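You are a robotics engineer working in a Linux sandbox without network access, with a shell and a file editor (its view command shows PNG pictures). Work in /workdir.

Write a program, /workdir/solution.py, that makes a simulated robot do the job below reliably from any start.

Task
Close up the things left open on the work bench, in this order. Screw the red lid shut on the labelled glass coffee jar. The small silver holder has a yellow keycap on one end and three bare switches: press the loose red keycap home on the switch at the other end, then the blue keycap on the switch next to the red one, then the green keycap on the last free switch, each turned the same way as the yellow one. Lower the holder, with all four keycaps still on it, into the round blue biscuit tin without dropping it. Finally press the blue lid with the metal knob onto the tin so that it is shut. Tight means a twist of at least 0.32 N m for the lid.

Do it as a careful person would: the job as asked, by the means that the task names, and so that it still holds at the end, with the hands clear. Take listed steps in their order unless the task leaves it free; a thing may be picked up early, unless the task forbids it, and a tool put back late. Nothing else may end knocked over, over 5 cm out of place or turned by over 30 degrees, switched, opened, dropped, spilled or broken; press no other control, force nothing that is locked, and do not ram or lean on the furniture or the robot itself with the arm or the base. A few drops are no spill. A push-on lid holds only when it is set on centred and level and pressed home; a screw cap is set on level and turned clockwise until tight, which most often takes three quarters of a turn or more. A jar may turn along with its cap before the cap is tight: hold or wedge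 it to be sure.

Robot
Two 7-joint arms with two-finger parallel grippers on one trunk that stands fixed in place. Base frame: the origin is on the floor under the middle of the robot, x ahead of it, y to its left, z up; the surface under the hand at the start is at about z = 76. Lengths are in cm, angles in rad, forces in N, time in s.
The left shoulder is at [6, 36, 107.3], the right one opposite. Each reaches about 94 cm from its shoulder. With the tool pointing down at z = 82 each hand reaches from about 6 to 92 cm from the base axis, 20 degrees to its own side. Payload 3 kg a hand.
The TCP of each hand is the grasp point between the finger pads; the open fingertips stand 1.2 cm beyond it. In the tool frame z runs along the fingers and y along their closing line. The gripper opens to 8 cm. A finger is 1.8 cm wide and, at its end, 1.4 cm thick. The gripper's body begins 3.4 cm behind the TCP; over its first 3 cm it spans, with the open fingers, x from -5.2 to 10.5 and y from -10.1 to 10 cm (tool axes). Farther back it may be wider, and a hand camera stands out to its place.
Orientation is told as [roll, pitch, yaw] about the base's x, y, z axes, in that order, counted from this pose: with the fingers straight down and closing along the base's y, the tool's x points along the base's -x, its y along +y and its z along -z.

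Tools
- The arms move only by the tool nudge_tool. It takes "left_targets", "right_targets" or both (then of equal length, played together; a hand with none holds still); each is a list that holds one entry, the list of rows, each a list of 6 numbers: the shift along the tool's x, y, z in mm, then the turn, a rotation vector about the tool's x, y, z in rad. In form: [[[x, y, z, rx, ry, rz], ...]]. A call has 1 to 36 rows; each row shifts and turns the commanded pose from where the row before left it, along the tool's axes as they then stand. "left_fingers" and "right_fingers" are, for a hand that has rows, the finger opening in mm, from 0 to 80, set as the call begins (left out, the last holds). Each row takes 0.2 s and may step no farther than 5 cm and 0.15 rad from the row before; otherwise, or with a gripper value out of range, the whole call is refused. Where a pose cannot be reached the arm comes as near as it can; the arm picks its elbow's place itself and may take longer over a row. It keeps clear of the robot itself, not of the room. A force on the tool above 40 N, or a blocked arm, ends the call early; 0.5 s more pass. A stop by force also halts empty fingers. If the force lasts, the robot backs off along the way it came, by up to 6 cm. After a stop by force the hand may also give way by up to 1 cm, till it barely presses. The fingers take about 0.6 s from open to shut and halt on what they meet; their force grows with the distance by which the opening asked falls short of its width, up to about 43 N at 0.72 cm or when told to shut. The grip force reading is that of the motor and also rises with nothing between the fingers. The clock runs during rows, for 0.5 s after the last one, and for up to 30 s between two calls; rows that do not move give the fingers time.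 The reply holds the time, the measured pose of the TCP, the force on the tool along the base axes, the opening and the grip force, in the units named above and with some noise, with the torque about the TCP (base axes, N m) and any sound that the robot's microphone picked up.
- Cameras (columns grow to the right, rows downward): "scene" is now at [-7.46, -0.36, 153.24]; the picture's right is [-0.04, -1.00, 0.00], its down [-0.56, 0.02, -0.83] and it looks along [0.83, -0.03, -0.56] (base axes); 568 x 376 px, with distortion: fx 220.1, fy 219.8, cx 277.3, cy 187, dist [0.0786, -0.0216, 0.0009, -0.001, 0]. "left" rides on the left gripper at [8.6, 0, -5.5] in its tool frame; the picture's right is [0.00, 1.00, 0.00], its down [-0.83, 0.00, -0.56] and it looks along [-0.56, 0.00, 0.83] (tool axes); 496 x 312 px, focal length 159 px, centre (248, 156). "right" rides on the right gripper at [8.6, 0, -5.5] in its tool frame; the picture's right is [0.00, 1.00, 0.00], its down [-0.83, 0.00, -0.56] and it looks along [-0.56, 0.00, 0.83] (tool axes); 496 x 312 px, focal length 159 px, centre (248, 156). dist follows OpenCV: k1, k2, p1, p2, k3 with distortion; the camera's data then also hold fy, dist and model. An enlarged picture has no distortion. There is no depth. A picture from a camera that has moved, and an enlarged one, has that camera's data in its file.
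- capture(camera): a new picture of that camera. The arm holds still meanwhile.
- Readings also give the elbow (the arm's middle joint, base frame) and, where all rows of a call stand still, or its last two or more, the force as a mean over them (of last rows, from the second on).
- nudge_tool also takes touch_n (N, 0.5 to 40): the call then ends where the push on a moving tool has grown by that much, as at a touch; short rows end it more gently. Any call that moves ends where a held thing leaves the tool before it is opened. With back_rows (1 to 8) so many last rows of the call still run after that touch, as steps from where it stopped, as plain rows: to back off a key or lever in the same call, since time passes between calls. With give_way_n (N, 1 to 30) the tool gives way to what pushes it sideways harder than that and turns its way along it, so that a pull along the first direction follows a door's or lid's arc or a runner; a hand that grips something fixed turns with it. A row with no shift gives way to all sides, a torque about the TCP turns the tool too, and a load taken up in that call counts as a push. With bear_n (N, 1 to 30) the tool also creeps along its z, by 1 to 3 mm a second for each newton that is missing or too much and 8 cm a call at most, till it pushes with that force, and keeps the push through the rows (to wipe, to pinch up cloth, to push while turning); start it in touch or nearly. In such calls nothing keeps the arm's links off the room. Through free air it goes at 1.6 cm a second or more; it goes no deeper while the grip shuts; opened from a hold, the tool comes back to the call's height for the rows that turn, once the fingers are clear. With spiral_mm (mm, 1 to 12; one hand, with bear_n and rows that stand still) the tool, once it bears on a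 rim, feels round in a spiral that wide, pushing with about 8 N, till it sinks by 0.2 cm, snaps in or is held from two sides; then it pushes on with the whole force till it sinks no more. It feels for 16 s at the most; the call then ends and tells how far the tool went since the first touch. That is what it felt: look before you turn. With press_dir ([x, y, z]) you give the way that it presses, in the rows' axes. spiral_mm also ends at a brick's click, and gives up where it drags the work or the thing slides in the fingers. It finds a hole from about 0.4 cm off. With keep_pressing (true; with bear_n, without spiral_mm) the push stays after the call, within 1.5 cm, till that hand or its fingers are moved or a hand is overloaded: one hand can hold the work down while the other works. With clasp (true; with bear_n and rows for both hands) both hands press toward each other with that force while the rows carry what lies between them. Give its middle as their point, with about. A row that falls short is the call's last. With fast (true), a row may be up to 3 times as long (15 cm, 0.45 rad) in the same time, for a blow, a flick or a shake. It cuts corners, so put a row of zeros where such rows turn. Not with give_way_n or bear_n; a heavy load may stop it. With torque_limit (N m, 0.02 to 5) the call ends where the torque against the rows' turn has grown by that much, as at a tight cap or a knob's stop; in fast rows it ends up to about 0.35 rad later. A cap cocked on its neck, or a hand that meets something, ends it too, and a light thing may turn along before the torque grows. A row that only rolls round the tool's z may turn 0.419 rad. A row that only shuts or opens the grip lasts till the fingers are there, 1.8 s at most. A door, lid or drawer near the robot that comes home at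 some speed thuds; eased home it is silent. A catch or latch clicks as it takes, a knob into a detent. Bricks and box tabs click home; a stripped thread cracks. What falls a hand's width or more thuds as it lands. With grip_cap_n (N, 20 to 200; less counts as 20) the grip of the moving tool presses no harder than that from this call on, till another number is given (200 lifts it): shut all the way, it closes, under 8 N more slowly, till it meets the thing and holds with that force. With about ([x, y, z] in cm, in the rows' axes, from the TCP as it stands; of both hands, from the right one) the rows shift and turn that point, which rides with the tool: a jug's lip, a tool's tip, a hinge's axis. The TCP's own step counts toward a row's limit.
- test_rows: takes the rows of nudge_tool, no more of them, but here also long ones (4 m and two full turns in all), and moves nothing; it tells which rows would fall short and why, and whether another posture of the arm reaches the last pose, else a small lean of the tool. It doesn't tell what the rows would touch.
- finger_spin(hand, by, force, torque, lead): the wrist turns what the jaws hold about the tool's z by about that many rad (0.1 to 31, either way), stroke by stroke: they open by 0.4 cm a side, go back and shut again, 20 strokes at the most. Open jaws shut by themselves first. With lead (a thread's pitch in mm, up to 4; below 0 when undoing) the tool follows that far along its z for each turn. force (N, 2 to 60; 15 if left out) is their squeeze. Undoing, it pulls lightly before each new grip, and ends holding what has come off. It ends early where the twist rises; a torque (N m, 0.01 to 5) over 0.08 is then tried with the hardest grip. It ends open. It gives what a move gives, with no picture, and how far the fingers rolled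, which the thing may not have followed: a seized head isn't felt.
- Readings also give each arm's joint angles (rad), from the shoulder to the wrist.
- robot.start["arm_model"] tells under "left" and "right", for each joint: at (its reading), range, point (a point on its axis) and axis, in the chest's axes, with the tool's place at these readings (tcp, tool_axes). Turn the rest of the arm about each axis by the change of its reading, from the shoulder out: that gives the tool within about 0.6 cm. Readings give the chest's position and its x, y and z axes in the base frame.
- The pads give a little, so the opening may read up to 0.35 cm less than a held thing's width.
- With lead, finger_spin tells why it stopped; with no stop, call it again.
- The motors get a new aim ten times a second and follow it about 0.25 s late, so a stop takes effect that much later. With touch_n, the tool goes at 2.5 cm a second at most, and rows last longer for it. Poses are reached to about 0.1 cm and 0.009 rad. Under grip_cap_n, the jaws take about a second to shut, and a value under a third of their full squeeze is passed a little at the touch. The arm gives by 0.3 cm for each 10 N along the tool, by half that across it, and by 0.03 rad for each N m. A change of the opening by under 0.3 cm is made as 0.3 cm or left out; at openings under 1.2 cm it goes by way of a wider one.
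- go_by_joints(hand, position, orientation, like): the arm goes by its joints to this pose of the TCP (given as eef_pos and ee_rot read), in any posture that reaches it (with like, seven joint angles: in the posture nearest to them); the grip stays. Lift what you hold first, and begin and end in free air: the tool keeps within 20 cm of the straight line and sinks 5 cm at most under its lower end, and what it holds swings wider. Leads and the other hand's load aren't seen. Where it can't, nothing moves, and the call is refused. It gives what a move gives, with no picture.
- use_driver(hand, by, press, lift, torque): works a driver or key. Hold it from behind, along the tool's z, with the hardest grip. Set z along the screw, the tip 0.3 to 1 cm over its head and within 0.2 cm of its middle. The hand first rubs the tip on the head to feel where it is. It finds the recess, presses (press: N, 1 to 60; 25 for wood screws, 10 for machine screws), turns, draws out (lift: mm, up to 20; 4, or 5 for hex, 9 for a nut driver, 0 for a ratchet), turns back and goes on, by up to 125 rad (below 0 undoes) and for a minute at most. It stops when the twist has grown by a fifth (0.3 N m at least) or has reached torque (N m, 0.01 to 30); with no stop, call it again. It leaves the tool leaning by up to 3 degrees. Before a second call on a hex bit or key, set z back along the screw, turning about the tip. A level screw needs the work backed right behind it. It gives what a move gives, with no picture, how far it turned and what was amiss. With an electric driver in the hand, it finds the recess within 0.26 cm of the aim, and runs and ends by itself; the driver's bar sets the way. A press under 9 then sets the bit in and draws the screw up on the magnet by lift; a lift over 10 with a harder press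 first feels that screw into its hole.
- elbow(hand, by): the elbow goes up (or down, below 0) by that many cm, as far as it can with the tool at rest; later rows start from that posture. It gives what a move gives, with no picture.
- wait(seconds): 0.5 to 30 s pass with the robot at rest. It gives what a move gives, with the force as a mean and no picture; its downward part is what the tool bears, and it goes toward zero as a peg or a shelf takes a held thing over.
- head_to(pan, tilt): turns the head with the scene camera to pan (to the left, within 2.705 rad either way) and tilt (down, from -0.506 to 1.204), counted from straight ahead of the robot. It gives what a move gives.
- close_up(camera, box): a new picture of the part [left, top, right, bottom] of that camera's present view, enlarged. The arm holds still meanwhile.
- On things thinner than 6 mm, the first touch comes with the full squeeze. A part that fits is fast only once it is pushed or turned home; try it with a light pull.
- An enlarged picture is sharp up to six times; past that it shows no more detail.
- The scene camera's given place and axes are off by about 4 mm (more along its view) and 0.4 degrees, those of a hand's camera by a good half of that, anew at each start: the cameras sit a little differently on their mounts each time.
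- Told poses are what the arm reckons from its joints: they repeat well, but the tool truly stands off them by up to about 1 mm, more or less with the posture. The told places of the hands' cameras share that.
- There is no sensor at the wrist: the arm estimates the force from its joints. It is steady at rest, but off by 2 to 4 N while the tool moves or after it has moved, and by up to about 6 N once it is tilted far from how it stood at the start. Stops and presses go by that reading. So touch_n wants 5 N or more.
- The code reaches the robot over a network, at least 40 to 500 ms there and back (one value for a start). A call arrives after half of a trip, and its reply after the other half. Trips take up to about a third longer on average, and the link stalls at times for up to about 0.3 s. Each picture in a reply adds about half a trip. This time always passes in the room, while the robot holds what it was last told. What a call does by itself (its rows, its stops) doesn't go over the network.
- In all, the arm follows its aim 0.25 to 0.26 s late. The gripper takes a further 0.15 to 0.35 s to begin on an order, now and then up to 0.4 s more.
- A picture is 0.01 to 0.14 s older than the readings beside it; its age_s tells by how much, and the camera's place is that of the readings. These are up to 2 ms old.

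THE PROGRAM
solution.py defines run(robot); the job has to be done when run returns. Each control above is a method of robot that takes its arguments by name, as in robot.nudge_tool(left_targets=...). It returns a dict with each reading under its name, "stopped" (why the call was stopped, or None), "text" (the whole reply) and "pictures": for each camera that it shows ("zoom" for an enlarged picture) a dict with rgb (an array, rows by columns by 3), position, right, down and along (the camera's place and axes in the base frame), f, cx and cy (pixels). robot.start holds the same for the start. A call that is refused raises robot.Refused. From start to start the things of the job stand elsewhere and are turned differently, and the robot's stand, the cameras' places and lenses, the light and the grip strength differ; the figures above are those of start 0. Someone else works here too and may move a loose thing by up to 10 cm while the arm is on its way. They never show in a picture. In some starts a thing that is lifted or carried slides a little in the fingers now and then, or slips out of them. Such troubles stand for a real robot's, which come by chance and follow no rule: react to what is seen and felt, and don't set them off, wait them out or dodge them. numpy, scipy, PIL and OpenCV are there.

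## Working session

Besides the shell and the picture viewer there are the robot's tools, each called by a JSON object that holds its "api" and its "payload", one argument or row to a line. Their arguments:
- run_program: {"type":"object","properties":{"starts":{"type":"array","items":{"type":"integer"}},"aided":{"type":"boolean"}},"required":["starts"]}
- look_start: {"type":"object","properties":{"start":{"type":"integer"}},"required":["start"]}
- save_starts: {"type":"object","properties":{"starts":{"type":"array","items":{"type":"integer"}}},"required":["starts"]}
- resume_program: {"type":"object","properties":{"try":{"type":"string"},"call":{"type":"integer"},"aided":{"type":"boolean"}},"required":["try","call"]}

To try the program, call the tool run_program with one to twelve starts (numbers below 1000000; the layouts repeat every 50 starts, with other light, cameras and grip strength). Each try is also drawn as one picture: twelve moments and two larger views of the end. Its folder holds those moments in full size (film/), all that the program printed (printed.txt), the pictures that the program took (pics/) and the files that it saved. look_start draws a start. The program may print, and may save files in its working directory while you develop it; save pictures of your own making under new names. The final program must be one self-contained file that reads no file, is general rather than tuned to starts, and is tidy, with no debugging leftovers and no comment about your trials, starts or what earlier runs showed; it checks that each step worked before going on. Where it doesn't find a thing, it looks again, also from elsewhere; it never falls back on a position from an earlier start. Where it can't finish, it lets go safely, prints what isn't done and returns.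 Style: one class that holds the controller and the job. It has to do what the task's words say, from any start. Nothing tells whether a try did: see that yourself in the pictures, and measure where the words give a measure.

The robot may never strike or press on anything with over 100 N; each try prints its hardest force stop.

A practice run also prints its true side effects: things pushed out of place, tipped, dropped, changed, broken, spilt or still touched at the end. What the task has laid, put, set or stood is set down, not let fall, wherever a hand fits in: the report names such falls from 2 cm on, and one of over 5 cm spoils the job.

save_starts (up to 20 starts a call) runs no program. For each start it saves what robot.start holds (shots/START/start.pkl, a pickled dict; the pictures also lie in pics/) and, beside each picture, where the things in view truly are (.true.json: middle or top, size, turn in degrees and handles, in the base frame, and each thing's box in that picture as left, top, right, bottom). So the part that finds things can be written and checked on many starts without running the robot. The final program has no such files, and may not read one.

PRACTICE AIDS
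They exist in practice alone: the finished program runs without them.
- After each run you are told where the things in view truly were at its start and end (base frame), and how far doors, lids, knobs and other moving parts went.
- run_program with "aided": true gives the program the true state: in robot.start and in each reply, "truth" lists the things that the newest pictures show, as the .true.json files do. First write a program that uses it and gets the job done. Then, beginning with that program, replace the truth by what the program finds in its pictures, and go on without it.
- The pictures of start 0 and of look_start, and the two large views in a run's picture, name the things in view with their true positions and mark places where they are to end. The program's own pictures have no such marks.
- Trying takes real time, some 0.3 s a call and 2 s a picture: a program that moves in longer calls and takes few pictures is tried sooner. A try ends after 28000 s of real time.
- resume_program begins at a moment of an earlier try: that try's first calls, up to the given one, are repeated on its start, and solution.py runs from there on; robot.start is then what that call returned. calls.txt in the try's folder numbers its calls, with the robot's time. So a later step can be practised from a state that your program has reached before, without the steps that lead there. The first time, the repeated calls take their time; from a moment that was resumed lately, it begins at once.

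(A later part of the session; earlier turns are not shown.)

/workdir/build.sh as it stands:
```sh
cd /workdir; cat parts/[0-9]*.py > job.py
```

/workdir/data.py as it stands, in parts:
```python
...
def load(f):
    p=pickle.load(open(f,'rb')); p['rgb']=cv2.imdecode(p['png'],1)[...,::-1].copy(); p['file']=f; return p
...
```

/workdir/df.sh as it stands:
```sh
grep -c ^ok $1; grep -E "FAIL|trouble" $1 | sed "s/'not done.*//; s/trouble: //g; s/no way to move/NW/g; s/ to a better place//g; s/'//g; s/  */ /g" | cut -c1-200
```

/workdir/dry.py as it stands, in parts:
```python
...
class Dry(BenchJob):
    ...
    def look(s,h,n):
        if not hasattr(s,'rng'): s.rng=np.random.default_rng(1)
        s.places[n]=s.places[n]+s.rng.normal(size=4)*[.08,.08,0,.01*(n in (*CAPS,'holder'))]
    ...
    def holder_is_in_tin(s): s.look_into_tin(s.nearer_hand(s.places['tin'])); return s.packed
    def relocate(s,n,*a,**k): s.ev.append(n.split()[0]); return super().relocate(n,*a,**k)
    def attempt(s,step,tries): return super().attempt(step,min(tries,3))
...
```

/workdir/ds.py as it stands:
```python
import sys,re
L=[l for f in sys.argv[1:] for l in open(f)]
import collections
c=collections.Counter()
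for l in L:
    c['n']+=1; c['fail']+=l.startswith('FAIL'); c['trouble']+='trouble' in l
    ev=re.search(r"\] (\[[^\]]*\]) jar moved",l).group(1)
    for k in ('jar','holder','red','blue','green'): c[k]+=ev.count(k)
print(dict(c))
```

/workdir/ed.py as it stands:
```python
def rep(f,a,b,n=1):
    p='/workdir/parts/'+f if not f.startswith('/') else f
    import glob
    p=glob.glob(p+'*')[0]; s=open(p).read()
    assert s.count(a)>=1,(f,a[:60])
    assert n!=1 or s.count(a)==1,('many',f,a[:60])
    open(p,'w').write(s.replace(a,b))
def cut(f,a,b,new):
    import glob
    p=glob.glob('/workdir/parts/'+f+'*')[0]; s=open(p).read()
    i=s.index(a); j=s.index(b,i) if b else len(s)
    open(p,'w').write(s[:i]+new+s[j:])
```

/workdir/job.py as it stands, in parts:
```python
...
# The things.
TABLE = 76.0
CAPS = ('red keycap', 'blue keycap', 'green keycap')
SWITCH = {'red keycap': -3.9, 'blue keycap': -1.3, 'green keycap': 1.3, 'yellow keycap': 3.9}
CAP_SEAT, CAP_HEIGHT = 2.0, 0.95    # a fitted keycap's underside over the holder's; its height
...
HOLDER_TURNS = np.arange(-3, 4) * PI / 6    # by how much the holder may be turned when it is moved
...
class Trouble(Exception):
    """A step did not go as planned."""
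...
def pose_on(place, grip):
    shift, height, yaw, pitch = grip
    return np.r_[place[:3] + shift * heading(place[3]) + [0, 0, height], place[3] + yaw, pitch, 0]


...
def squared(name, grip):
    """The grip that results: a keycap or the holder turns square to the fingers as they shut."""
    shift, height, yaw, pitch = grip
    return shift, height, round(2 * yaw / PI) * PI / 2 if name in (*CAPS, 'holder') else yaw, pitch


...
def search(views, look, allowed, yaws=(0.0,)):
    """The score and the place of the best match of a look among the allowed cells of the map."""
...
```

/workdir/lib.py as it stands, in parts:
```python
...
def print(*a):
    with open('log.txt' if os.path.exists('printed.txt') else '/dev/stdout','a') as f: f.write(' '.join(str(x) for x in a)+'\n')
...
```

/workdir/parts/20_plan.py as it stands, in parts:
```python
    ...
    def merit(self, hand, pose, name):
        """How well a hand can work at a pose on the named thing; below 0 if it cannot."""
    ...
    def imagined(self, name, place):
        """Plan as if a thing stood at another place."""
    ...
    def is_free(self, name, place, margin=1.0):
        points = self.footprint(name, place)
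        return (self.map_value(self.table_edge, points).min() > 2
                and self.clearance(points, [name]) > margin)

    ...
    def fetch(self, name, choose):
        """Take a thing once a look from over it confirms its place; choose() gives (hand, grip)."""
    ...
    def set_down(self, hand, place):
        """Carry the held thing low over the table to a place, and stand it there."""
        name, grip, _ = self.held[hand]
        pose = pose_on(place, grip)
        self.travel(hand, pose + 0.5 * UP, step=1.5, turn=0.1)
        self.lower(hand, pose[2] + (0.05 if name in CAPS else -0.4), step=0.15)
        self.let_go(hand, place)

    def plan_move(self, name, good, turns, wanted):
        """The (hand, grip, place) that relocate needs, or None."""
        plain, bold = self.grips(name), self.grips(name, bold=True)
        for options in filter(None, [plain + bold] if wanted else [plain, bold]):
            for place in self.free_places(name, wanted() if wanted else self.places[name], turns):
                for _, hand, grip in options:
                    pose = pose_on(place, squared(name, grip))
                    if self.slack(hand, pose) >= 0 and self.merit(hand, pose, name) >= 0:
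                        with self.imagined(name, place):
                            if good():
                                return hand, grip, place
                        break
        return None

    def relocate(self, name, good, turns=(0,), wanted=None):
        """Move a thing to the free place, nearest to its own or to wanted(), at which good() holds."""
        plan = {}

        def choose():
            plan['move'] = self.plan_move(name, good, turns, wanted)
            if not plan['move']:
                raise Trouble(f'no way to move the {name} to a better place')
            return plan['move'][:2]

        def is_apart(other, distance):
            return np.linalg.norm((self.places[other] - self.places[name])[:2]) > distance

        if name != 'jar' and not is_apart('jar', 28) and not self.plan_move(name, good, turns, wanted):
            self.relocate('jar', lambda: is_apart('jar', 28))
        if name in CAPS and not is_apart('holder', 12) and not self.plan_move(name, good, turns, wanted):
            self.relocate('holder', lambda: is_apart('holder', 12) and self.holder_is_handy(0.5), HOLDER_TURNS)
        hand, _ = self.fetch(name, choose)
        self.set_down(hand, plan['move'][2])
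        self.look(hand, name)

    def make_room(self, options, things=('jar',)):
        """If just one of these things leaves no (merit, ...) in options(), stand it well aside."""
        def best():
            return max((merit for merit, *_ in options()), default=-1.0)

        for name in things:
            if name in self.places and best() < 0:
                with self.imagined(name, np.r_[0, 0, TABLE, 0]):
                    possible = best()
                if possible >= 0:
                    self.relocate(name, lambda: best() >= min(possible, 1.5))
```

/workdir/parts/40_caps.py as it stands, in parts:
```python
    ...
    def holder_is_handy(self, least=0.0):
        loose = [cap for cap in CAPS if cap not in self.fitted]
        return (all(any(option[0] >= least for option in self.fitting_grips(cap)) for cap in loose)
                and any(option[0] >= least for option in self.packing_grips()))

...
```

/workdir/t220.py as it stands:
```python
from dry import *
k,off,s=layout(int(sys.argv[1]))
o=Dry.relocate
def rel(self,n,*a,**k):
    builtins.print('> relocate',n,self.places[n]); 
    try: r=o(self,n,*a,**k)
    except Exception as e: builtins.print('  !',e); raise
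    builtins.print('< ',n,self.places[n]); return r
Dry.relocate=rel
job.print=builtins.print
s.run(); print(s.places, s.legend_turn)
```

```bash
cd /workdir && python - <<'EOF'
from ed import *
cut('20',"    def relocate(","    def make_room(",'''    def relocate(self, name, good, turns=(0,), wanted=None):
        """Move a thing to the free place, nearest to its own or to wanted(), at which good() holds."""
        plan = {}

        def choose():
            plan['move'] = self.plan_move(name, good, turns, wanted)
            if not plan['move']:
                raise Trouble(f'no way to move the {name} to a better place')
            return plan['move'][:2]

        if name != 'jar' and not self.plan_move(name, good, turns):
            self.clear_way(name, good, turns)
        hand, _ = self.fetch(name, choose)
        self.set_down(hand, plan['move'][2])
        self.look(hand, name)

    def clear_way(self, name, good, turns):
        """Stand aside the holder and the jar, as far as they keep a thing from being moved."""
        def is_apart():
            return np.linalg.norm((self.places['holder'] - self.places[name])[:2]) > 12

        def margin():
            hand, grip, place = move
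            merits = [self.merit(hand, pose_on(at, squared(name, grip) if at is place else grip), name)
                      for at in (self.places[name], place)]
            with self.imagined(name, place):
                return min(*merits, 1.0) if min(merits) >= 0 and self.is_free(name, place, 2.5) and good() else -1

        with self.imagined('jar', NOWHERE):
            move = self.plan_move(name, good, turns)
            possible = move and margin()
        if move:
            self.relocate('jar', lambda: margin() >= possible)
        elif name in CAPS and not is_apart():
            self.relocate('holder', lambda: is_apart() and self.holder_is_handy(0.5), HOLDER_TURNS)
            if not self.plan_move(name, good, turns):
                self.clear_way(name, good, turns)

''')
rep('20',"def plan_move(self, name, good, turns, wanted):","def plan_move(self, name, good, turns, wanted=None):")
rep('20',"self.imagined(name, np.r_[0, 0, TABLE, 0])","self.imagined(name, NOWHERE)")
rep('00',"TABLE = 76.0\n","TABLE = 76.0\nNOWHERE = np.array([0, 0, TABLE, 0])    # a place at which a thing is in nobody's way\n")
EOF
sh build.sh; python t220.py 220; OMP_NUM_THREADS=1 python dry.py 0 300 > d2.txt 2>&1; python ds.py d2.txt; sh df.sh d2.txt
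```

```text
done: finding the things
done: reading the yellow keycap
done: screwing the jar shut
> relocate holder [81.7 17.2 76.  -2.2]
> relocate jar [60.1 14.8 76.   0. ]
<  jar [58.4 20.7 76.   0. ]
<  holder [72.6  8.4 76.  -2.7]
done: fitting the red keycap
> relocate jar [58.4 20.7 76.   0. ]
<  jar [52.5 25.1 76.   0. ]
done: fitting the blue keycap
> relocate green keycap [73.5 -0.  76.   0. ]
<  green keycap [73.5  0.  76.   0.8]
done: fitting the green keycap
done: lowering the holder into the tin
done: shutting the tin
> relocate jar [52.5 25.1 76.   0. ]
<  jar [60.2 14.6 76.   0.3]
done: standing the jar back
{'tin': array([ 75. , -17.4,  76. ,   0. ]), 'blue lid': array([ 75. , -17.4,  83. ,   0. ]), 'jar': array([60.2, 14.6, 76. ,  0.3])} 0.0
Still running in the background as job /tmp/bash_jobs.1000/5671c5ed8b52 (pid 12568).
```

```bash
cd /workdir && wc -l d2.txt; python ds.py d2.txt; sh df.sh d2.txt; tail -3 d2.txt | cut -c1-200; sort -t' ' -k1,1 d2.txt | grep -oE " [0-9]+s " | sort -n | tail -5
```

```text
294 d2.txt
{'n': 294, 'fail': 1, 'trouble': 2, 'jar': 404, 'holder': 181, 'red': 24, 'blue': 7, 'green': 293}
293
ok seed 41 map 21 off [ 5. -10.] jar [76.1 19.6] holder [73.5 3.4 2.1] [jar, jar, holder, holder, jar, green, jar] jar moved 0.1 6s [no clear way for the right hand]
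FAIL seed 237 map 25 off [ 5. -0.] jar [81.3 1. ] holder [65.5 6.8 0.4] [jar, jar, jar] jar moved 0.0 0s [NW the jar, NW the jar, NW the jar]
ok seed 291 map 1 off [0. 0.] jar [56.7 32. ] holder [69.2 15.1 -2.9] ['holder', 'jar', 'green', 'jar'] jar moved 0.1 3s []
ok seed 292 map 39 off [-5. -5.] jar [75.6 18.7] holder [70.7  6.7  0.3] ['holder', 'jar', 'green', 'jar'] jar moved 0.1 3s []
ok seed 293 map 3 off [ 0. -5.] jar [66.1 10.7] holder [74.6  6.7 -1.7] ['jar', 'holder', 'jar', 'jar', 'green', 'jar'] jar moved 0.1 4s []
 23s 
 24s 
 29s 
 30s 
 65s 
```

```bash
cd /workdir && python - <<'EOF'
from ed import *
cut('20',"            merits = [self.merit(hand, pose_on(at,","        with self.imagined('jar', NOWHERE):",'''            merit = min(1.0, self.merit(hand, pose_on(self.places[name], grip), name),
                        self.merit(hand, pose_on(place, squared(name, grip)), name))
            with self.imagined(name, place):
                return merit if merit >= 0 and self.is_free(name, place, 2.5) and good() else -1

''')
EOF
sh build.sh; python - <<'EOF'
import glob,json,numpy as np,pickle,re
out={}
for f in glob.glob('/workdir/runs/*/p*_w_survey.pkl'):
    n=int(re.search(r'start(\d+)',f).group(1))%50
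    if n in out and len(out[n])==3: continue
    T=pickle.load(open(f,'rb'))['truth']
    for k in ('jar','holder','tin'):
        if k in T and int(re.search(r'/p(\d+)',f).group(1))<40: out.setdefault(n,{}).setdefault(k,T[k]['centre'][:2])
for k in ('jar','holder'):
    P=np.array([v[k] for v in out.values() if k in v]); d=np.minimum(np.hypot(P[:,0]-6,P[:,1]-36),np.hypot(P[:,0]-6,P[:,1]+36))
    print(k,len(P),np.sort(d).round(0)[-8:],np.sort(np.hypot(*P.T)).round(0)[-8:],P.min(0),P.max(0))
EOF
```

```text
jar 38 [54. 57. 61. 61. 62. 63. 74. 74.] [75. 75. 76. 78. 80. 81. 82. 82.] [39.4  2.4] [78.8 52.3]
holder 38 [75. 75. 76. 77. 78. 78. 78. 81.] [74. 74. 75. 75. 76. 77. 79. 79.] [59.  -2.7] [79.4 12. ]
```

{"api": "run_program", "payload": {
  "starts": [200,201,202,203,204,205,206,207,208,209,210,211],
  "aided": true
}}

```text
start 200: the program ran to its end; ended at 612 s after 272 calls; force stops 2, the hardest at 40 N; side effects: none; picture: runs/055_start200/film.png
truly, at the start (base frame, cm): coffee jar middle [53.9, 33.1, 84.1], turned 174.0 degrees; keycap holder middle [71.3, 8.0, 77.0], turned -10.0 degrees; biscuit tin middle [70.0, -17.0, 80.2], turned -90.0 degrees; blue keycap middle [61.0, 20.0, 76.5], turned 0.0 degrees; lid middle [49.0, 24.0, 77.3], turned -90.0 degrees; red keycap middle [69.0, 20.0, 76.5], turned 0.0 degrees; test button middle [75.0, 36.2, 78.1], slid to -0.0 (shut 0.0, open 0.2); cell tester middle [75.0, 34.0, 77.8], turned -90.0 degrees; spare direction pad middle [58.1, -47.1, 80.3], slid to -0.0 (shut 0.0, open 0.2); spare blue thumb stick middle [57.2, -48.9, 81.1], turned to 0.0 degrees (shut 0.0, open 22.0); spare back bumper middle [60.5, -48.0, 79.8], slid to -0.0 (shut 0.0, open 0.1); lid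 middle [50.5, -6.0, 77.7], turned -90.0 degrees; yellow keycap middle [75.1, 7.3, 78.5], turned -10.0 degrees; charger switch middle [77.0, 46.6, 78.9], turned to 10.0 degrees (shut 10.0, open -10.0); game controller middle [55.9, -52.0, 78.2], turned -90.0 degrees; spare orange thumb stick middle [57.2, -54.6, 81.1], turned to 0.0 degrees (shut 0.0, open 22.0)
truly, at the end (base frame, cm): coffee jar middle [53.8, 33.3, 84.1], turned 162.0 degrees; keycap holder middle [72.2, -13.7, 77.4], turned 135.0 degrees; biscuit tin middle [69.7, -17.3, 80.2], turned -90.0 degrees; cross screwdriver middle [45.0, -55.0, 77.5], turned -90.0 degrees; lid middle [53.8, 33.3, 91.3], turned 53.0 degrees; game controller middle [55.9, -52.0, 78.2], turned -90.0 degrees
truly, parts that move: test button slides from 0 (shut) to 2 (open) mm: -0 at the start, -0 to -0 on the way, -0 at the end; spare direction pad slides from 0 (shut) to 2 (open) mm: -0 at the start, -0 to -0 on the way, -0 at the end; spare blue thumb stick turns from 0 (shut) to 22 (open) degrees: 0 at the start, 0 to 0 on the way, 0 at the end; spare back bumper slides from 0 (shut) to 1 (open) mm: -0 at the start, -0 to -0 on the way, -0 at the end; charger switch turns from 10 (shut) to -10 (open) degrees: 10 at the start, 10 to 10 on the way, 10 at the end; spare orange thumb stick turns from 0 (shut) to 22 (open) degrees: 0 at the start, 0 to 0 on the way, 0 at the end; spare next bumper slides from 0 (shut) to 1 (open) mm: -0 at the start, -0 to -0 on the way, -0 at the end; kitchen scale tare button slides from 0 (shut) to 2 (open) mm: -0 at the start, -0 to -0 on the way, -0 at the end

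start 201: the program ran to its end; ended at 665 s after 302 calls; force stops 0; side effects: none; picture: runs/055_start201/film.png
truly, at the start (base frame, cm): coffee jar middle [54.3, 52.3, 84.1], turned -140.0 degrees; keycap holder middle [68.3, 6.3, 77.0], turned -161.0 degrees; biscuit tin middle [70.0, -17.0, 80.2], turned -90.0 degrees; lid middle [50.5, -6.0, 77.7], turned -90.0 degrees; yellow keycap middle [64.6, 5.0, 78.5], turned -161.0 degrees; green keycap middle [69.0, 0.0, 76.5], turned 0.0 degrees; notebook middle [98.8, -19.1, 127.6], turned -93.0 degrees; microfibre cloth middle [95.9, 37.4, 127.0], its own corners [[82.4, 54.3, 122.8], [82.9, 22.1, 122.3], [111.2, 21.2, 127.4], [111.4, 53.5, 127.3]], 94% lying open; test button middle [75.0, 36.2, 78.1], slid to -0.0 (shut 0.0, open 0.2); lid middle [49.0, 24.0, 77.3], turned -90.0 degrees; charger switch middle [77.0, 46.6, 78.9], turned to 10.0 degrees (shut 10.0, open -10.0); power bank box middle [92.8, 9.4, 136.5], turned -69.0 degrees; cell tester middle [75.0, 34.0, 77.8], turned -90.0 degrees; blue keycap middle [61.0, 20.0, 76.5], turned 0.0 degrees; controller dock middle [89.0, -26.0, 78.1], turned -90.0 degrees
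truly, at the end (base frame, cm): coffee jar middle [54.6, 52.7, 84.1], turned -139.0 degrees; keycap holder middle [67.7, -20.2, 77.4], turned 135.0 degrees; biscuit tin middle [70.6, -16.6, 80.2], turned -90.0 degrees; lid middle [54.6, 52.7, 91.3], turned 114.0 degrees; cross screwdriver middle [45.0, -55.0, 77.5], turned -90.0 degrees; spare orange thumb stick middle [57.2, -54.6, 81.1], turned to 0.0 degrees (shut 0.0, open 22.0); spare blue thumb stick middle [57.2, -48.9, 81.1], turned to 0.0 degrees (shut 0.0, open 22.0); game controller middle [55.9, -52.0, 78.2], turned -90.0 degrees
truly, parts that move: test button slides from 0 (shut) to 2 (open) mm: -0 at the start, -0 to -0 on the way, -0 at the end; charger switch turns from 10 (shut) to -10 (open) degrees: 10 at the start, 10 to 10 on the way, 10 at the end; spare orange thumb stick turns from 0 (shut) to 22 (open) degrees: 0 at the start, 0 to 0 on the way, 0 at the end; spare blue thumb stick turns from 0 (shut) to 22 (open) degrees: 0 at the start, 0 to 0 on the way, 0 at the end; spare direction pad slides from 0 (shut) to 2 (open) mm: -0 at the start, -0 to -0 on the way, -0 at the end; spare next bumper slides from 0 (shut) to 1 (open) mm: -0 at the start, -0 to -0 on the way, -0 at the end; spare back bumper slides from 0 (shut) to 1 (open) mm: -0 at the start, -0 to -0 on the way, -0 at the end; spare brake trigger slides from 0 (shut) to 4 (open) mm: -0 at the start, -0 to -0 on the way, -0 at the end

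start 202: the program ran to its end; ended at 655 s after 330 calls; force stops 0; side effects: none; picture: runs/055_start202/film.png
truly, at the start (base frame, cm): coffee jar middle [55.0, 48.7, 84.1], turned 70.0 degrees; keycap holder middle [67.5, 8.6, 77.0], turned -169.0 degrees; biscuit tin middle [70.0, -17.0, 80.2], turned -90.0 degrees; lid middle [49.0, 24.0, 77.3], turned -90.0 degrees; notebook middle [98.8, -19.1, 127.6], turned -93.0 degrees; blue keycap middle [61.0, 20.0, 76.5], turned 0.0 degrees; lid middle [50.5, -6.0, 77.7], turned -90.0 degrees; red keycap middle [69.0, 20.0, 76.5], turned 0.0 degrees; test button middle [75.0, 36.2, 78.1], slid to -0.0 (shut 0.0, open 0.2); green keycap middle [69.0, 0.0, 76.5], turned 0.0 degrees; spare direction pad middle [58.1, -47.1, 80.3], slid to -0.0 (shut 0.0, open 0.2); cell tester middle [75.0, 34.0, 77.8], turned -90.0 degrees; spare blue thumb stick middle [57.2, -48.9, 81.1], turned to 0.0 degrees (shut 0.0, open 22.0); spare back bumper middle [60.5, -48.0, 79.8], slid to -0.0 (shut 0.0, open 0.1); yellow keycap middle [63.7, 7.9, 78.5], turned -169.0 degrees
truly, at the end (base frame, cm): coffee jar middle [54.9, 49.0, 84.1], turned 70.0 degrees; keycap holder middle [72.1, -13.5, 77.4], turned -45.0 degrees; biscuit tin middle [69.8, -17.2, 80.2], turned -90.0 degrees; lid middle [54.9, 49.0, 91.4], turned 112.0 degrees; cross screwdriver middle [45.0, -55.0, 77.5], turned -90.0 degrees; game controller middle [55.9, -52.0, 78.2], turned -90.0 degrees
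truly, parts that move: test button slides from 0 (shut) to 2 (open) mm: -0 at the start, -0 to -0 on the way, -0 at the end; spare direction pad slides from 0 (shut) to 2 (open) mm: -0 at the start, -0 to -0 on the way, -0 at the end; spare blue thumb stick turns from 0 (shut) to 22 (open) degrees: 0 at the start, 0 to 0 on the way, 0 at the end; spare back bumper slides from 0 (shut) to 1 (open) mm: -0 at the start, -0 to -0 on the way, -0 at the end; spare orange thumb stick turns from 0 (shut) to 22 (open) degrees: 0 at the start, 0 to 0 on the way, 0 at the end; spare next bumper slides from 0 (shut) to 1 (open) mm: -0 at the start, -0 to -0 on the way, -0 at the end; charger switch turns from 10 (shut) to -10 (open) degrees: 10 at the start, 10 to 10 on the way, 10 at the end; kitchen scale tare button slides from 0 (shut) to 2 (open) mm: -0 at the start, -0 to -0 on the way, -0 at the end

start 203: the program ran to its end; ended at 649 s after 339 calls; force stops 0; side effects: none; picture: runs/055_start203/film.png
truly, at the start (base frame, cm): coffee jar middle [58.9, 44.8, 84.1], turned 124.0 degrees; keycap holder middle [68.9, 6.1, 77.0], turned -127.0 degrees; biscuit tin middle [70.0, -22.0, 80.2], turned -90.0 degrees; lid middle [50.5, -11.0, 77.7], turned -90.0 degrees; green keycap middle [69.0, -5.0, 76.5], turned 0.0 degrees; lid middle [49.0, 19.0, 77.3], turned -90.0 degrees; blue keycap middle [61.0, 15.0, 76.5], turned 0.0 degrees; spare direction pad middle [58.1, -52.1, 80.3], slid to -0.0 (shut 0.0, open 0.2); red keycap middle [69.0, 15.0, 76.5], turned 0.0 degrees; spare back bumper middle [60.5, -53.0, 79.8], slid to -0.0 (shut 0.0, open 0.1); spare blue thumb stick middle [57.2, -54.0, 81.1], turned to 0.0 degrees (shut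 0.0, open 22.0); test button middle [75.0, 31.2, 78.1], slid to -0.0 (shut 0.0, open 0.2); yellow keycap middle [66.5, 3.0, 78.5], turned -127.0 degrees; spare brake trigger middle [61.0, -52.6, 78.8], slid to -0.0 (shut 0.0, open 0.4); microfibre cloth middle [95.9, 32.4, 127.0], its own corners [[82.4, 49.3, 122.8], [82.9, 17.1, 122.3], [111.2, 16.1, 127.4], [111.4, 48.5, 127.3]], 94% lying open; cell tester middle [75.0, 29.0, 77.8], turned -90.0 degrees
truly, at the end (base frame, cm): coffee jar middle [59.0, 44.9, 84.1], turned 123.0 degrees; keycap holder middle [72.8, -19.5, 77.4], turned -59.0 degrees; biscuit tin middle [69.7, -22.3, 80.2], turned -89.0 degrees; lid middle [59.0, 44.9, 91.3], turned 104.0 degrees; cross screwdriver middle [45.0, -60.0, 77.5], turned -90.0 degrees; spare blue thumb stick middle [57.2, -54.0, 81.1], turned to 0.0 degrees (shut 0.0, open 22.0); spare orange thumb stick middle [57.2, -59.7, 81.1], turned to 0.0 degrees (shut 0.0, open 22.0); spare direction pad middle [58.1, -52.1, 80.3], slid to -0.0 (shut 0.0, open 0.2); game controller middle [55.9, -57.0, 78.2], turned -90.0 degrees
truly, parts that move: spare direction pad slides from 0 (shut) to 2 (open) mm: -0 at the start, -0 to -0 on the way, -0 at the end; spare back bumper slides from 0 (shut) to 1 (open) mm: -0 at the start, -0 to -0 on the way, -0 at the end; spare blue thumb stick turns from 0 (shut) to 22 (open) degrees: 0 at the start, 0 to 0 on the way, 0 at the end; test button slides from 0 (shut) to 2 (open) mm: -0 at the start, -0 to -0 on the way, -0 at the end; spare brake trigger slides from 0 (shut) to 4 (open) mm: -0 at the start, -0 to -0 on the way, -0 at the end; spare orange thumb stick turns from 0 (shut) to 22 (open) degrees: 0 at the start, 0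 to 0 on the way, 0 at the end; spare next bumper slides from 0 (shut) to 1 (open) mm: -0 at the start, -0 to -0 on the way, -0 at the end; charger switch turns from 10 (shut) to -10 (open) degrees: 10 at the start, 10 to 10 on the way, 10 at the end

start 204: the program ran to its end; ended at 918 s after 468 calls; force stops 0; side effects: none; picture: runs/055_start204/film.png
truly, at the start (base frame, cm): coffee jar middle [53.6, 48.9, 84.1], turned 24.0 degrees; keycap holder middle [71.9, 6.4, 77.0], turned -166.0 degrees; biscuit tin middle [70.0, -17.0, 80.2], turned -90.0 degrees; lid middle [50.5, -6.0, 77.7], turned -90.0 degrees; yellow keycap middle [68.1, 5.4, 78.5], turned -166.0 degrees; green keycap middle [69.0, 0.0, 76.5], turned 0.0 degrees; microfibre cloth middle [95.9, 37.4, 127.0], its own corners [[82.4, 54.3, 122.8], [82.9, 22.1, 122.3], [111.2, 21.1, 127.4], [111.4, 53.5, 127.3]], 94% lying open; lid middle [49.0, 24.0, 77.3], turned -90.0 degrees; blue keycap middle [61.0, 20.0, 76.5], turned 0.0 degrees; red keycap middle [69.0, 20.0, 76.5], turned 0.0 degrees; cell tester middle [75.0, 34.0, 77.8], turned -90.0 degrees; charger switch middle [77.0, 46.6, 78.9], turned to 10.0 degrees (shut 10.0, open -10.0); power bank box middle [92.8, 9.4, 136.5], turned -69.0 degrees
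truly, at the end (base frame, cm): coffee jar middle [53.5, 48.7, 84.1], turned 26.0 degrees; keycap holder middle [72.5, -13.7, 77.4], turned -46.0 degrees; biscuit tin middle [69.7, -17.4, 80.2], turned -90.0 degrees; lid middle [53.5, 48.7, 91.3], turned 114.0 degrees; cross screwdriver middle [45.0, -55.0, 77.5], turned -90.0 degrees; spare orange thumb stick middle [57.2, -54.7, 81.1], turned to 0.0 degrees (shut 0.0, open 22.0); spare blue thumb stick middle [57.2, -49.0, 81.1], turned to 0.0 degrees (shut 0.0, open 22.0); game controller middle [55.9, -52.0, 78.2], turned -90.0 degrees; spare direction pad middle [58.1, -47.1, 80.3], slid to -0.0 (shut 0.0, open 0.2)
truly, parts that move: charger switch turns from 10 (shut) to -10 (open) degrees: 10 at the start, 10 to 10 on the way, 10 at the end; spare orange thumb stick turns from 0 (shut) to 22 (open) degrees: 0 at the start, 0 to 0 on the way, 0 at the end; spare blue thumb stick turns from 0 (shut) to 22 (open) degrees: 0 at the start, 0 to 0 on the way, 0 at the end; spare direction pad slides from 0 (shut) to 2 (open) mm: -0 at the start, -0 to -0 on the way, -0 at the end; test button slides from 0 (shut) to 2 (open) mm: -0 at the start, -0 to -0 on the way, -0 at the end; kitchen scale tare button slides from 0 (shut) to 2 (open) mm: -0 at the start, -0 to -0 on the way, -0 at the end; tester bay spring slides from 0 (shut) to 3 (open) mm: -0 at the start, -0 to -0 on the way, -0 at the end; left dock contact slides from 0 (shut) to 2 (open) mm: -0 at the start, -0 to -0 on the way, -0 at the end

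start 205: the program ran to its end; ended at 734 s after 347 calls; force stops 0; side effects: none; picture: runs/055_start205/film.png
truly, at the start (base frame, cm): coffee jar middle [55.4, 28.8, 84.1], turned 157.0 degrees; keycap holder middle [63.9, 9.9, 77.0], turned 173.0 degrees; biscuit tin middle [65.0, -17.0, 80.2], turned -90.0 degrees; lid middle [44.0, 24.0, 77.3], turned -90.0 degrees; blue keycap middle [56.0, 20.0, 76.5], turned 0.0 degrees; lid middle [45.5, -6.0, 77.7], turned -90.0 degrees; spare direction pad middle [53.1, -47.1, 80.3], slid to -0.0 (shut 0.0, open 0.2); red keycap middle [64.0, 20.0, 76.5], turned 0.0 degrees; spare back bumper middle [55.5, -48.0, 79.8], slid to -0.0 (shut 0.0, open 0.1); spare blue thumb stick middle [52.2, -49.0, 81.1], turned to 0.0 degrees (shut 0.0, open 22.0); yellow keycap middle [60.0, 10.3, 78.5], turned 173.0 degrees; test button middle [70.0, 36.2, 78.1], slid to -0.0 (shut 0.0, open 0.2); spare brake trigger middle [56.0, -47.6, 78.8], slid to -0.0 (shut 0.0, open 0.4); green keycap middle [64.0, 0.0, 76.5], turned 0.0 degrees; cell tester middle [70.0, 34.0, 77.8], turned -90.0 degrees; controller dock middle [84.0, -26.0, 78.1], turned -90.0 degrees
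truly, at the end (base frame, cm): coffee jar middle [56.0, 29.1, 84.1], turned 157.0 degrees; keycap holder middle [62.8, -20.2, 77.4], turned 135.0 degrees; biscuit tin middle [65.4, -16.7, 80.2], turned -90.0 degrees; cross screwdriver middle [40.0, -55.0, 77.5], turned -90.0 degrees; spare orange thumb stick middle [52.2, -54.7, 81.1], turned to 0.0 degrees (shut 0.0, open 22.0); spare blue thumb stick middle [52.2, -49.0, 81.1], turned to 0.0 degrees (shut 0.0, open 22.0); game controller middle [50.9, -52.0, 78.2], turned -90.0 degrees; spare direction pad middle [53.1, -47.1, 80.3], slid to -0.0 (shut 0.0, open 0.2); lid middle [56.0, 29.1, 91.3], turned 86.0 degrees
truly, parts that move: spare direction pad slides from 0 (shut) to 2 (open) mm: -0 at the start, -0 to -0 on the way, -0 at the end; spare back bumper slides from 0 (shut) to 1 (open) mm: -0 at the start, -0 to -0 on the way, -0 at the end; spare blue thumb stick turns from 0 (shut) to 22 (open) degrees: 0 at the start, 0 to 0 on the way, 0 at the end; test button slides from 0 (shut) to 2 (open) mm: -0 at the start, -0 to -0 on the way, -0 at the end; spare brake trigger slides from 0 (shut) to 4 (open) mm: -0 at the start, -0 to -0 on the way, -0 at the end; spare orange thumb stick turns from 0 (shut) to 22 (open) degrees: 0 at the start, 0 to 0 on the way, 0 at the end; spare next bumper slides from 0 (shut) to 1 (open) mm: -0 at the start, -0 to -0 on the way, -0 at the end; charger switch turns from 10 (shut) to -10 (open) degrees: 10 at the start, 10 to 10 on the way, 10 at the end

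start 206: the program ran to its end; ended at 722 s after 370 calls; force stops 0; side effects: none; picture: runs/055_start206/film.png
truly, at the start (base frame, cm): coffee jar middle [48.4, 26.8, 84.1], turned 121.0 degrees; keycap holder middle [72.1, -1.0, 77.0], turned 27.0 degrees; biscuit tin middle [70.0, -27.0, 80.2], turned -90.0 degrees; lid middle [50.5, -16.0, 77.7], turned -90.0 degrees; lid middle [49.0, 14.0, 77.3], turned -90.0 degrees; blue keycap middle [61.0, 10.0, 76.5], turned 0.0 degrees; red keycap middle [69.0, 10.0, 76.5], turned 0.0 degrees; cell tester middle [75.0, 24.0, 77.8], turned -90.0 degrees; green keycap middle [69.0, -10.0, 76.5], turned 0.0 degrees; yellow keycap middle [75.6, 0.7, 78.5], turned 27.0 degrees; charger switch middle [77.0, 36.6, 78.9], turned to 10.0 degrees (shut 10.0, open -10.0)
truly, at the end (base frame, cm): coffee jar middle [48.3, 26.6, 84.1], turned 123.0 degrees; keycap holder middle [73.8, -25.4, 77.4], turned 105.0 degrees; biscuit tin middle [69.6, -27.1, 80.2], turned -90.0 degrees; cross screwdriver middle [45.0, -65.0, 77.5], turned -90.0 degrees; spare blue thumb stick middle [57.2, -59.0, 81.1], turned to 0.0 degrees (shut 0.0, open 22.0); lid middle [48.3, 26.6, 91.3], turned -173.0 degrees; spare orange thumb stick middle [57.2, -64.7, 81.1], turned to 0.0 degrees (shut 0.0, open 22.0); spare direction pad middle [58.1, -57.1, 80.3], slid to -0.0 (shut 0.0, open 0.2); game controller middle [55.9, -62.0, 78.2], turned -90.0 degrees
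truly, parts that move: charger switch turns from 10 (shut) to -10 (open) degrees: 10 at the start, 10 to 10 on the way, 10 at the end; spare blue thumb stick turns from 0 (shut) to 22 (open) degrees: 0 at the start, 0 to 0 on the way, 0 at the end; spare orange thumb stick turns from 0 (shut) to 22 (open) degrees: 0 at the start, 0 to 0 on the way, 0 at the end; spare direction pad slides from 0 (shut) to 2 (open) mm: -0 at the start, -0 to -0 on the way, -0 at the end; test button slides from 0 (shut) to 2 (open) mm: -0 at the start, -0 to -0 on the way, -0 at the end; spare back bumper slides from 0 (shut) to 1 (open) mm: -0 at the start, -0 to -0 on the way, -0 at the end; tester bay spring slides from 0 (shut) to 3 (open) mm: -0 at the start, -0 to -0 on the way, -0 at the end; spray bottle trigger turns from 0 (shut) to 20 (open) degrees: -0 at the start, -0 to -0 on the way, -0 at the end

start 207: the program ran to its end; ended at 719 s after 426 calls; force stops 0; side effects: none; picture: runs/055_start207/film.png
truly, at the start (base frame, cm): coffee jar middle [47.5, 34.6, 84.1], turned -177.0 degrees; keycap holder middle [64.6, 8.1, 77.0], turned 27.0 degrees; biscuit tin middle [70.0, -22.0, 80.2], turned -90.0 degrees; test button middle [75.0, 31.2, 78.1], slid to -0.0 (shut 0.0, open 0.2); cell tester middle [75.0, 29.0, 77.8], turned -90.0 degrees; blue keycap middle [61.0, 15.0, 76.5], turned 0.0 degrees; lid middle [49.0, 19.0, 77.3], turned -90.0 degrees; red keycap middle [69.0, 15.0, 76.5], turned 0.0 degrees; yellow keycap middle [68.1, 9.9, 78.5], turned 27.0 degrees; charger switch middle [77.0, 41.6, 78.9], turned to 10.0 degrees (shut 10.0, open -10.0); notebook middle [98.8, -24.1, 127.6], turned -93.0 degrees; microfibre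 cloth middle [95.9, 32.4, 127.0], its own corners [[82.4, 49.3, 122.8], [82.9, 17.1, 122.3], [111.2, 16.1, 127.4], [111.4, 48.5, 127.3]], 94% lying open; cell charger middle [82.0, 45.0, 78.1], turned -90.0 degrees; lid middle [50.5, -11.0, 77.7], turned -90.0 degrees; rechargeable cell middle [90.9, 31.8, 76.9], turned 7.0 degrees; rechargeable cell middle [91.2, 28.9, 76.9], turned 7.0 degrees
truly, at the end (base frame, cm): coffee jar middle [47.6, 35.0, 84.1], turned 161.0 degrees; keycap holder middle [73.5, -20.2, 77.4], turned 105.0 degrees; biscuit tin middle [69.7, -22.1, 80.2], turned -90.0 degrees; lid middle [47.6, 35.0, 91.3], turned 30.0 degrees; cross screwdriver middle [45.0, -60.0, 77.5], turned -90.0 degrees; spare blue thumb stick middle [57.2, -54.0, 81.1], turned to 0.0 degrees (shut 0.0, open 22.0); spare orange thumb stick middle [57.2, -59.7, 81.1], turned to 0.0 degrees (shut 0.0, open 22.0); game controller middle [55.9, -57.0, 78.2], turned -90.0 degrees
truly, parts that move: test button slides from 0 (shut) to 2 (open) mm: -0 at the start, -0 to -0 on the way, -0 at the end; charger switch turns from 10 (shut) to -10 (open) degrees: 10 at the start, 10 to 10 on the way, 10 at the end; spare blue thumb stick turns from 0 (shut) to 22 (open) degrees: 0 at the start, 0 to 0 on the way, 0 at the end; spare orange thumb stick turns from 0 (shut) to 22 (open) degrees: 0 at the start, 0 to 0 on the way, 0 at the end; spare direction pad slides from 0 (shut) to 2 (open) mm: -0 at the start, -0 to -0 on the way, -0 at the end; spare back bumper slides from 0 (shut) to 1 (open) mm: -0 at the start, -0 to -0 on the way, -0 at the end; tester bay spring slides from 0 (shut) to 3 (open) mm: -0 at the start, -0 to -0 on the way, -0 at the end; left dock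 contact slides from 0 (shut) to 2 (open) mm: -0 at the start, -0 to -0 on the way, -0 at the end

start 208: the program ran to its end; ended at 606 s after 272 calls; force stops 0; side effects: none; picture: runs/055_start208/film.png
truly, at the start (base frame, cm): coffee jar middle [40.8, 29.8, 84.1], turned 145.0 degrees; keycap holder middle [67.0, 7.9, 77.0], turned -156.0 degrees; biscuit tin middle [65.0, -22.0, 80.2], turned -90.0 degrees; lid middle [45.5, -11.0, 77.7], turned -90.0 degrees; microfibre cloth middle [90.9, 32.4, 127.0], its own corners [[77.4, 49.3, 122.8], [77.9, 17.1, 122.3], [106.2, 16.2, 127.4], [106.4, 48.5, 127.3]], 94% lying open; spare direction pad middle [53.1, -52.1, 80.3], slid to -0.0 (shut 0.0, open 0.2); spare blue thumb stick middle [52.2, -53.9, 81.1], turned to 0.0 degrees (shut 0.0, open 22.0); power bank box middle [87.8, 4.4, 136.5], turned -69.0 degrees; lid middle [44.0, 19.0, 77.3], turned -90.0 degrees; blue keycap middle [56.0, 15.0, 76.5], turned 0.0 degrees; red keycap middle [64.0, 15.0, 76.5], turned 0.0 degrees; yellow keycap middle [63.4, 6.3, 78.5], turned -156.0 degrees; test button middle [70.0, 31.2, 78.1], slid to -0.0 (shut 0.0, open 0.2); green keycap middle [64.0, -5.0, 76.5], turned 0.0 degrees; cell tester middle [70.0, 29.0, 77.8], turned -90.0 degrees; notebook middle [93.8, -24.1, 127.6], turned -93.0 degrees
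truly, at the end (base frame, cm): coffee jar middle [40.8, 30.0, 84.1], turned 134.0 degrees; keycap holder middle [62.7, -25.5, 77.4], turned 135.0 degrees; biscuit tin middle [65.1, -21.9, 80.2], turned -90.0 degrees; lid middle [40.8, 30.0, 91.4], turned 21.0 degrees; cross screwdriver middle [40.0, -60.0, 77.5], turned -90.0 degrees; spare blue thumb stick middle [52.2, -53.9, 81.1], turned to 0.0 degrees (shut 0.0, open 22.0); spare orange thumb stick middle [52.2, -59.6, 81.1], turned to 0.0 degrees (shut 0.0, open 22.0); game controller middle [50.9, -57.0, 78.2], turned -90.0 degrees
truly, parts that move: spare direction pad slides from 0 (shut) to 2 (open) mm: -0 at the start, -0 to -0 on the way, -0 at the end; spare blue thumb stick turns from 0 (shut) to 22 (open) degrees: 0 at the start, 0 to 0 on the way, 0 at the end; test button slides from 0 (shut) to 2 (open) mm: -0 at the start, -0 to -0 on the way, -0 at the end; spare orange thumb stick turns from 0 (shut) to 22 (open) degrees: 0 at the start, 0 to 0 on the way, 0 at the end; charger switch turns from 10 (shut) to -10 (open) degrees: 10 at the start, 10 to 10 on the way, 10 at the end; kitchen scale tare button slides from 0 (shut) to 2 (open) mm: -0 at the start, -0 to -0 on the way, -0 at the end; spare back bumper slides from 0 (shut) to 1 (open) mm: -0 at the start, -0 to -0 on the way, -0 at the end; spare brake trigger slides from 0 (shut) to 4 (open) mm: -0 at the start, -0 to -0 on the way, -0 at the end

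start 209: the program ran to its end; ended at 637 s after 326 calls; force stops 0; side effects: none; picture: runs/055_start209/film.png
truly, at the start (base frame, cm): coffee jar middle [63.4, 38.5, 84.1], turned 48.0 degrees; keycap holder middle [69.1, 3.8, 77.0], turned 20.0 degrees; biscuit tin middle [70.0, -27.0, 80.2], turned -90.0 degrees; lid middle [49.0, 14.0, 77.3], turned -90.0 degrees; lid middle [50.5, -16.0, 77.7], turned -90.0 degrees; blue keycap middle [61.0, 10.0, 76.5], turned 0.0 degrees; cell tester middle [75.0, 24.0, 77.8], turned -90.0 degrees; red keycap middle [69.0, 10.0, 76.5], turned 0.0 degrees; charger switch middle [77.0, 36.6, 78.9], turned to 10.0 degrees (shut 10.0, open -10.0); microfibre cloth middle [95.9, 27.4, 127.0], its own corners [[82.4, 44.3, 122.8], [82.9, 12.1, 122.3], [111.2, 11.1, 127.4], [111.4, 43.5, 127.3]], 94% lying open; yellow keycap middle [72.8, 5.1, 78.5], turned 20.0 degrees; green keycap middle [69.0, -10.0, 76.5], turned 0.0 degrees; spare direction pad middle [58.1, -57.1, 80.3], slid to -0.0 (shut 0.0, open 0.2)
truly, at the end (base frame, cm): coffee jar middle [63.6, 38.6, 84.1], turned 47.0 degrees; keycap holder middle [73.5, -25.1, 77.4], turned 105.0 degrees; biscuit tin middle [69.8, -27.1, 80.2], turned -90.0 degrees; cross screwdriver middle [45.0, -65.0, 77.5], turned -90.0 degrees; spare blue thumb stick middle [57.2, -59.0, 81.1], turned to 0.0 degrees (shut 0.0, open 22.0); spare orange thumb stick middle [57.2, -64.7, 81.1], turned to 0.0 degrees (shut 0.0, open 22.0); spare direction pad middle [58.1, -57.1, 80.3], slid to -0.0 (shut 0.0, open 0.2); game controller middle [55.9, -62.0, 78.2], turned -90.0 degrees; lid middle [63.6, 38.6, 91.3], turned 97.0 degrees
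truly, parts that move: charger switch turns from 10 (shut) to -10 (open) degrees: 10 at the start, 10 to 10 on the way, 10 at the end; spare direction pad slides from 0 (shut) to 2 (open) mm: -0 at the start, -0 to -0 on the way, -0 at the end; spare blue thumb stick turns from 0 (shut) to 22 (open) degrees: 0 at the start, 0 to 0 on the way, 0 at the end; spare orange thumb stick turns from 0 (shut) to 22 (open) degrees: 0 at the start, 0 to 0 on the way, 0 at the end; test button slides from 0 (shut) to 2 (open) mm: -0 at the start, -0 to -0 on the way, -0 at the end; spare back bumper slides from 0 (shut) to 1 (open) mm: -0 at the start, -0 to -0 on the way, -0 at the end; tester bay spring slides from 0 (shut) to 3 (open) mm: -0 at the start, -0 to -0 on the way, -0 at the end; charger bay two spring slides from 0 (shut) to 3 (open) mm: -0 at the start, -0 to -0 on the way, -0 at the end

start 210: the program ran to its end; ended at 829 s after 366 calls; force stops 0; side effects: none; picture: runs/055_start210/film.png
truly, at the start (base frame, cm): coffee jar middle [56.2, 50.8, 84.1], turned 13.0 degrees; keycap holder middle [78.6, 6.4, 77.0], turned -8.0 degrees; biscuit tin middle [75.0, -17.0, 80.2], turned -90.0 degrees; lid middle [54.0, 24.0, 77.3], turned -90.0 degrees; lid middle [55.5, -6.0, 77.7], turned -90.0 degrees; blue keycap middle [66.0, 20.0, 76.5], turned 0.0 degrees; red keycap middle [74.0, 20.0, 76.5], turned 0.0 degrees; green keycap middle [74.0, 0.0, 76.5], turned 0.0 degrees; cell tester middle [80.0, 34.0, 77.8], turned -90.0 degrees; spare direction pad middle [63.1, -47.1, 80.3], slid to -0.0 (shut 0.0, open 0.2); spare blue thumb stick middle [62.2, -49.0, 81.1], turned to 0.0 degrees (shut 0.0, open 22.0); charger switch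 middle [82.0, 46.6, 78.9], turned to 10.0 degrees (shut 10.0, open -10.0); yellow keycap middle [82.5, 5.9, 78.5], turned -8.0 degrees
truly, at the end (base frame, cm): coffee jar middle [56.1, 49.8, 84.1], turned 14.0 degrees; keycap holder middle [73.4, -13.4, 77.4], turned -165.0 degrees; biscuit tin middle [75.2, -17.3, 80.2], turned -90.0 degrees; lid middle [56.1, 49.8, 91.3], turned 111.0 degrees; cross screwdriver middle [50.0, -55.0, 77.5], turned -90.0 degrees; spare orange thumb stick middle [62.2, -54.7, 81.1], turned to 0.0 degrees (shut 0.0, open 22.0); game controller middle [60.9, -52.0, 78.2], turned -90.0 degrees
truly, parts that move: spare direction pad slides from 0 (shut) to 2 (open) mm: -0 at the start, -0 to -0 on the way, -0 at the end; spare blue thumb stick turns from 0 (shut) to 22 (open) degrees: 0 at the start, 0 to 0 on the way, 0 at the end; charger switch turns from 10 (shut) to -10 (open) degrees: 10 at the start, 10 to 10 on the way, 10 at the end; spare orange thumb stick turns from 0 (shut) to 22 (open) degrees: 0 at the start, 0 to 0 on the way, 0 at the end; test button slides from 0 (shut) to 2 (open) mm: -0 at the start, -0 to -0 on the way, -0 at the end; kitchen scale tare button slides from 0 (shut) to 2 (open) mm: -0 at the start, -0 to -0 on the way, -0 at the end; spare back bumper slides from 0 (shut) to 1 (open) mm: -0 at the start, -0 to -0 on the way, -0 at the end; tester bay spring slides from 0 (shut) to 3 (open) mm: -0 at the start, -0 to -0 on the way, -0 at the end

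start 211: the program ran to its end; ended at 767 s after 380 calls; force stops 0; side effects: none; picture: runs/055_start211/film.png
truly, at the start (base frame, cm): coffee jar middle [78.0, 17.3, 84.1], turned 147.0 degrees; keycap holder middle [75.4, 0.4, 77.0], turned -12.0 degrees; biscuit tin middle [70.0, -22.0, 80.2], turned -90.0 degrees; test button middle [75.0, 31.2, 78.1], slid to -0.0 (shut 0.0, open 0.2); cell tester middle [75.0, 29.0, 77.8], turned -90.0 degrees; lid middle [49.0, 19.0, 77.3], turned -90.0 degrees; lid middle [50.5, -11.0, 77.7], turned -90.0 degrees; blue keycap middle [61.0, 15.0, 76.5], turned 0.0 degrees; charger switch middle [77.0, 41.6, 78.9], turned to 10.0 degrees (shut 10.0, open -10.0); red keycap middle [69.0, 15.0, 76.5], turned 0.0 degrees; microfibre cloth middle [95.9, 32.4, 127.0], its own corners [[82.4, 49.3, 122.8], [82.9, 17.1, 122.3], [111.2, 16.1, 127.4], [111.4, 48.5, 127.3]], 94% lying open; cell charger middle [82.0, 45.0, 78.1], turned -90.0 degrees; green keycap middle [69.0, -5.0, 76.5], turned 0.0 degrees; rechargeable cell middle [90.9, 31.8, 76.9], turned 7.0 degrees; rechargeable cell middle [90.5, 34.7, 76.9], turned 7.0 degrees; rechargeable cell middle [91.2, 28.9, 76.9], turned 7.0 degrees
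truly, at the end (base frame, cm): coffee jar middle [79.3, 17.3, 84.1], turned 146.0 degrees; keycap holder middle [73.1, -19.5, 77.4], turned 121.0 degrees; biscuit tin middle [69.7, -22.3, 80.2], turned -90.0 degrees; cross screwdriver middle [45.0, -60.0, 77.5], turned -90.0 degrees; game controller middle [55.9, -57.0, 78.2], turned -90.0 degrees
truly, parts that move: test button slides from 0 (shut) to 2 (open) mm: -0 at the start, -0 to -0 on the way, -0 at the end; charger switch turns from 10 (shut) to -10 (open) degrees: 10 at the start, 10 to 10 on the way, 10 at the end; spare blue thumb stick turns from 0 (shut) to 22 (open) degrees: 0 at the start, 0 to 0 on the way, 0 at the end; spare orange thumb stick turns from 0 (shut) to 22 (open) degrees: 0 at the start, 0 to 0 on the way, 0 at the end; spare direction pad slides from 0 (shut) to 2 (open) mm: -0 at the start, -0 to -0 on the way, -0 at the end; spare back bumper slides from 0 (shut) to 1 (open) mm: -0 at the start, -0 to -0 on the way, -0 at the end; tester bay spring slides from 0 (shut) to 3 (open) mm: -0 at the start, -0 to -0 on the way, -0 at the end; charger bay two spring slides from 0 (shut) to 3 (open) mm: -0 at the start, -0 to -0 on the way, -0 at the end
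```

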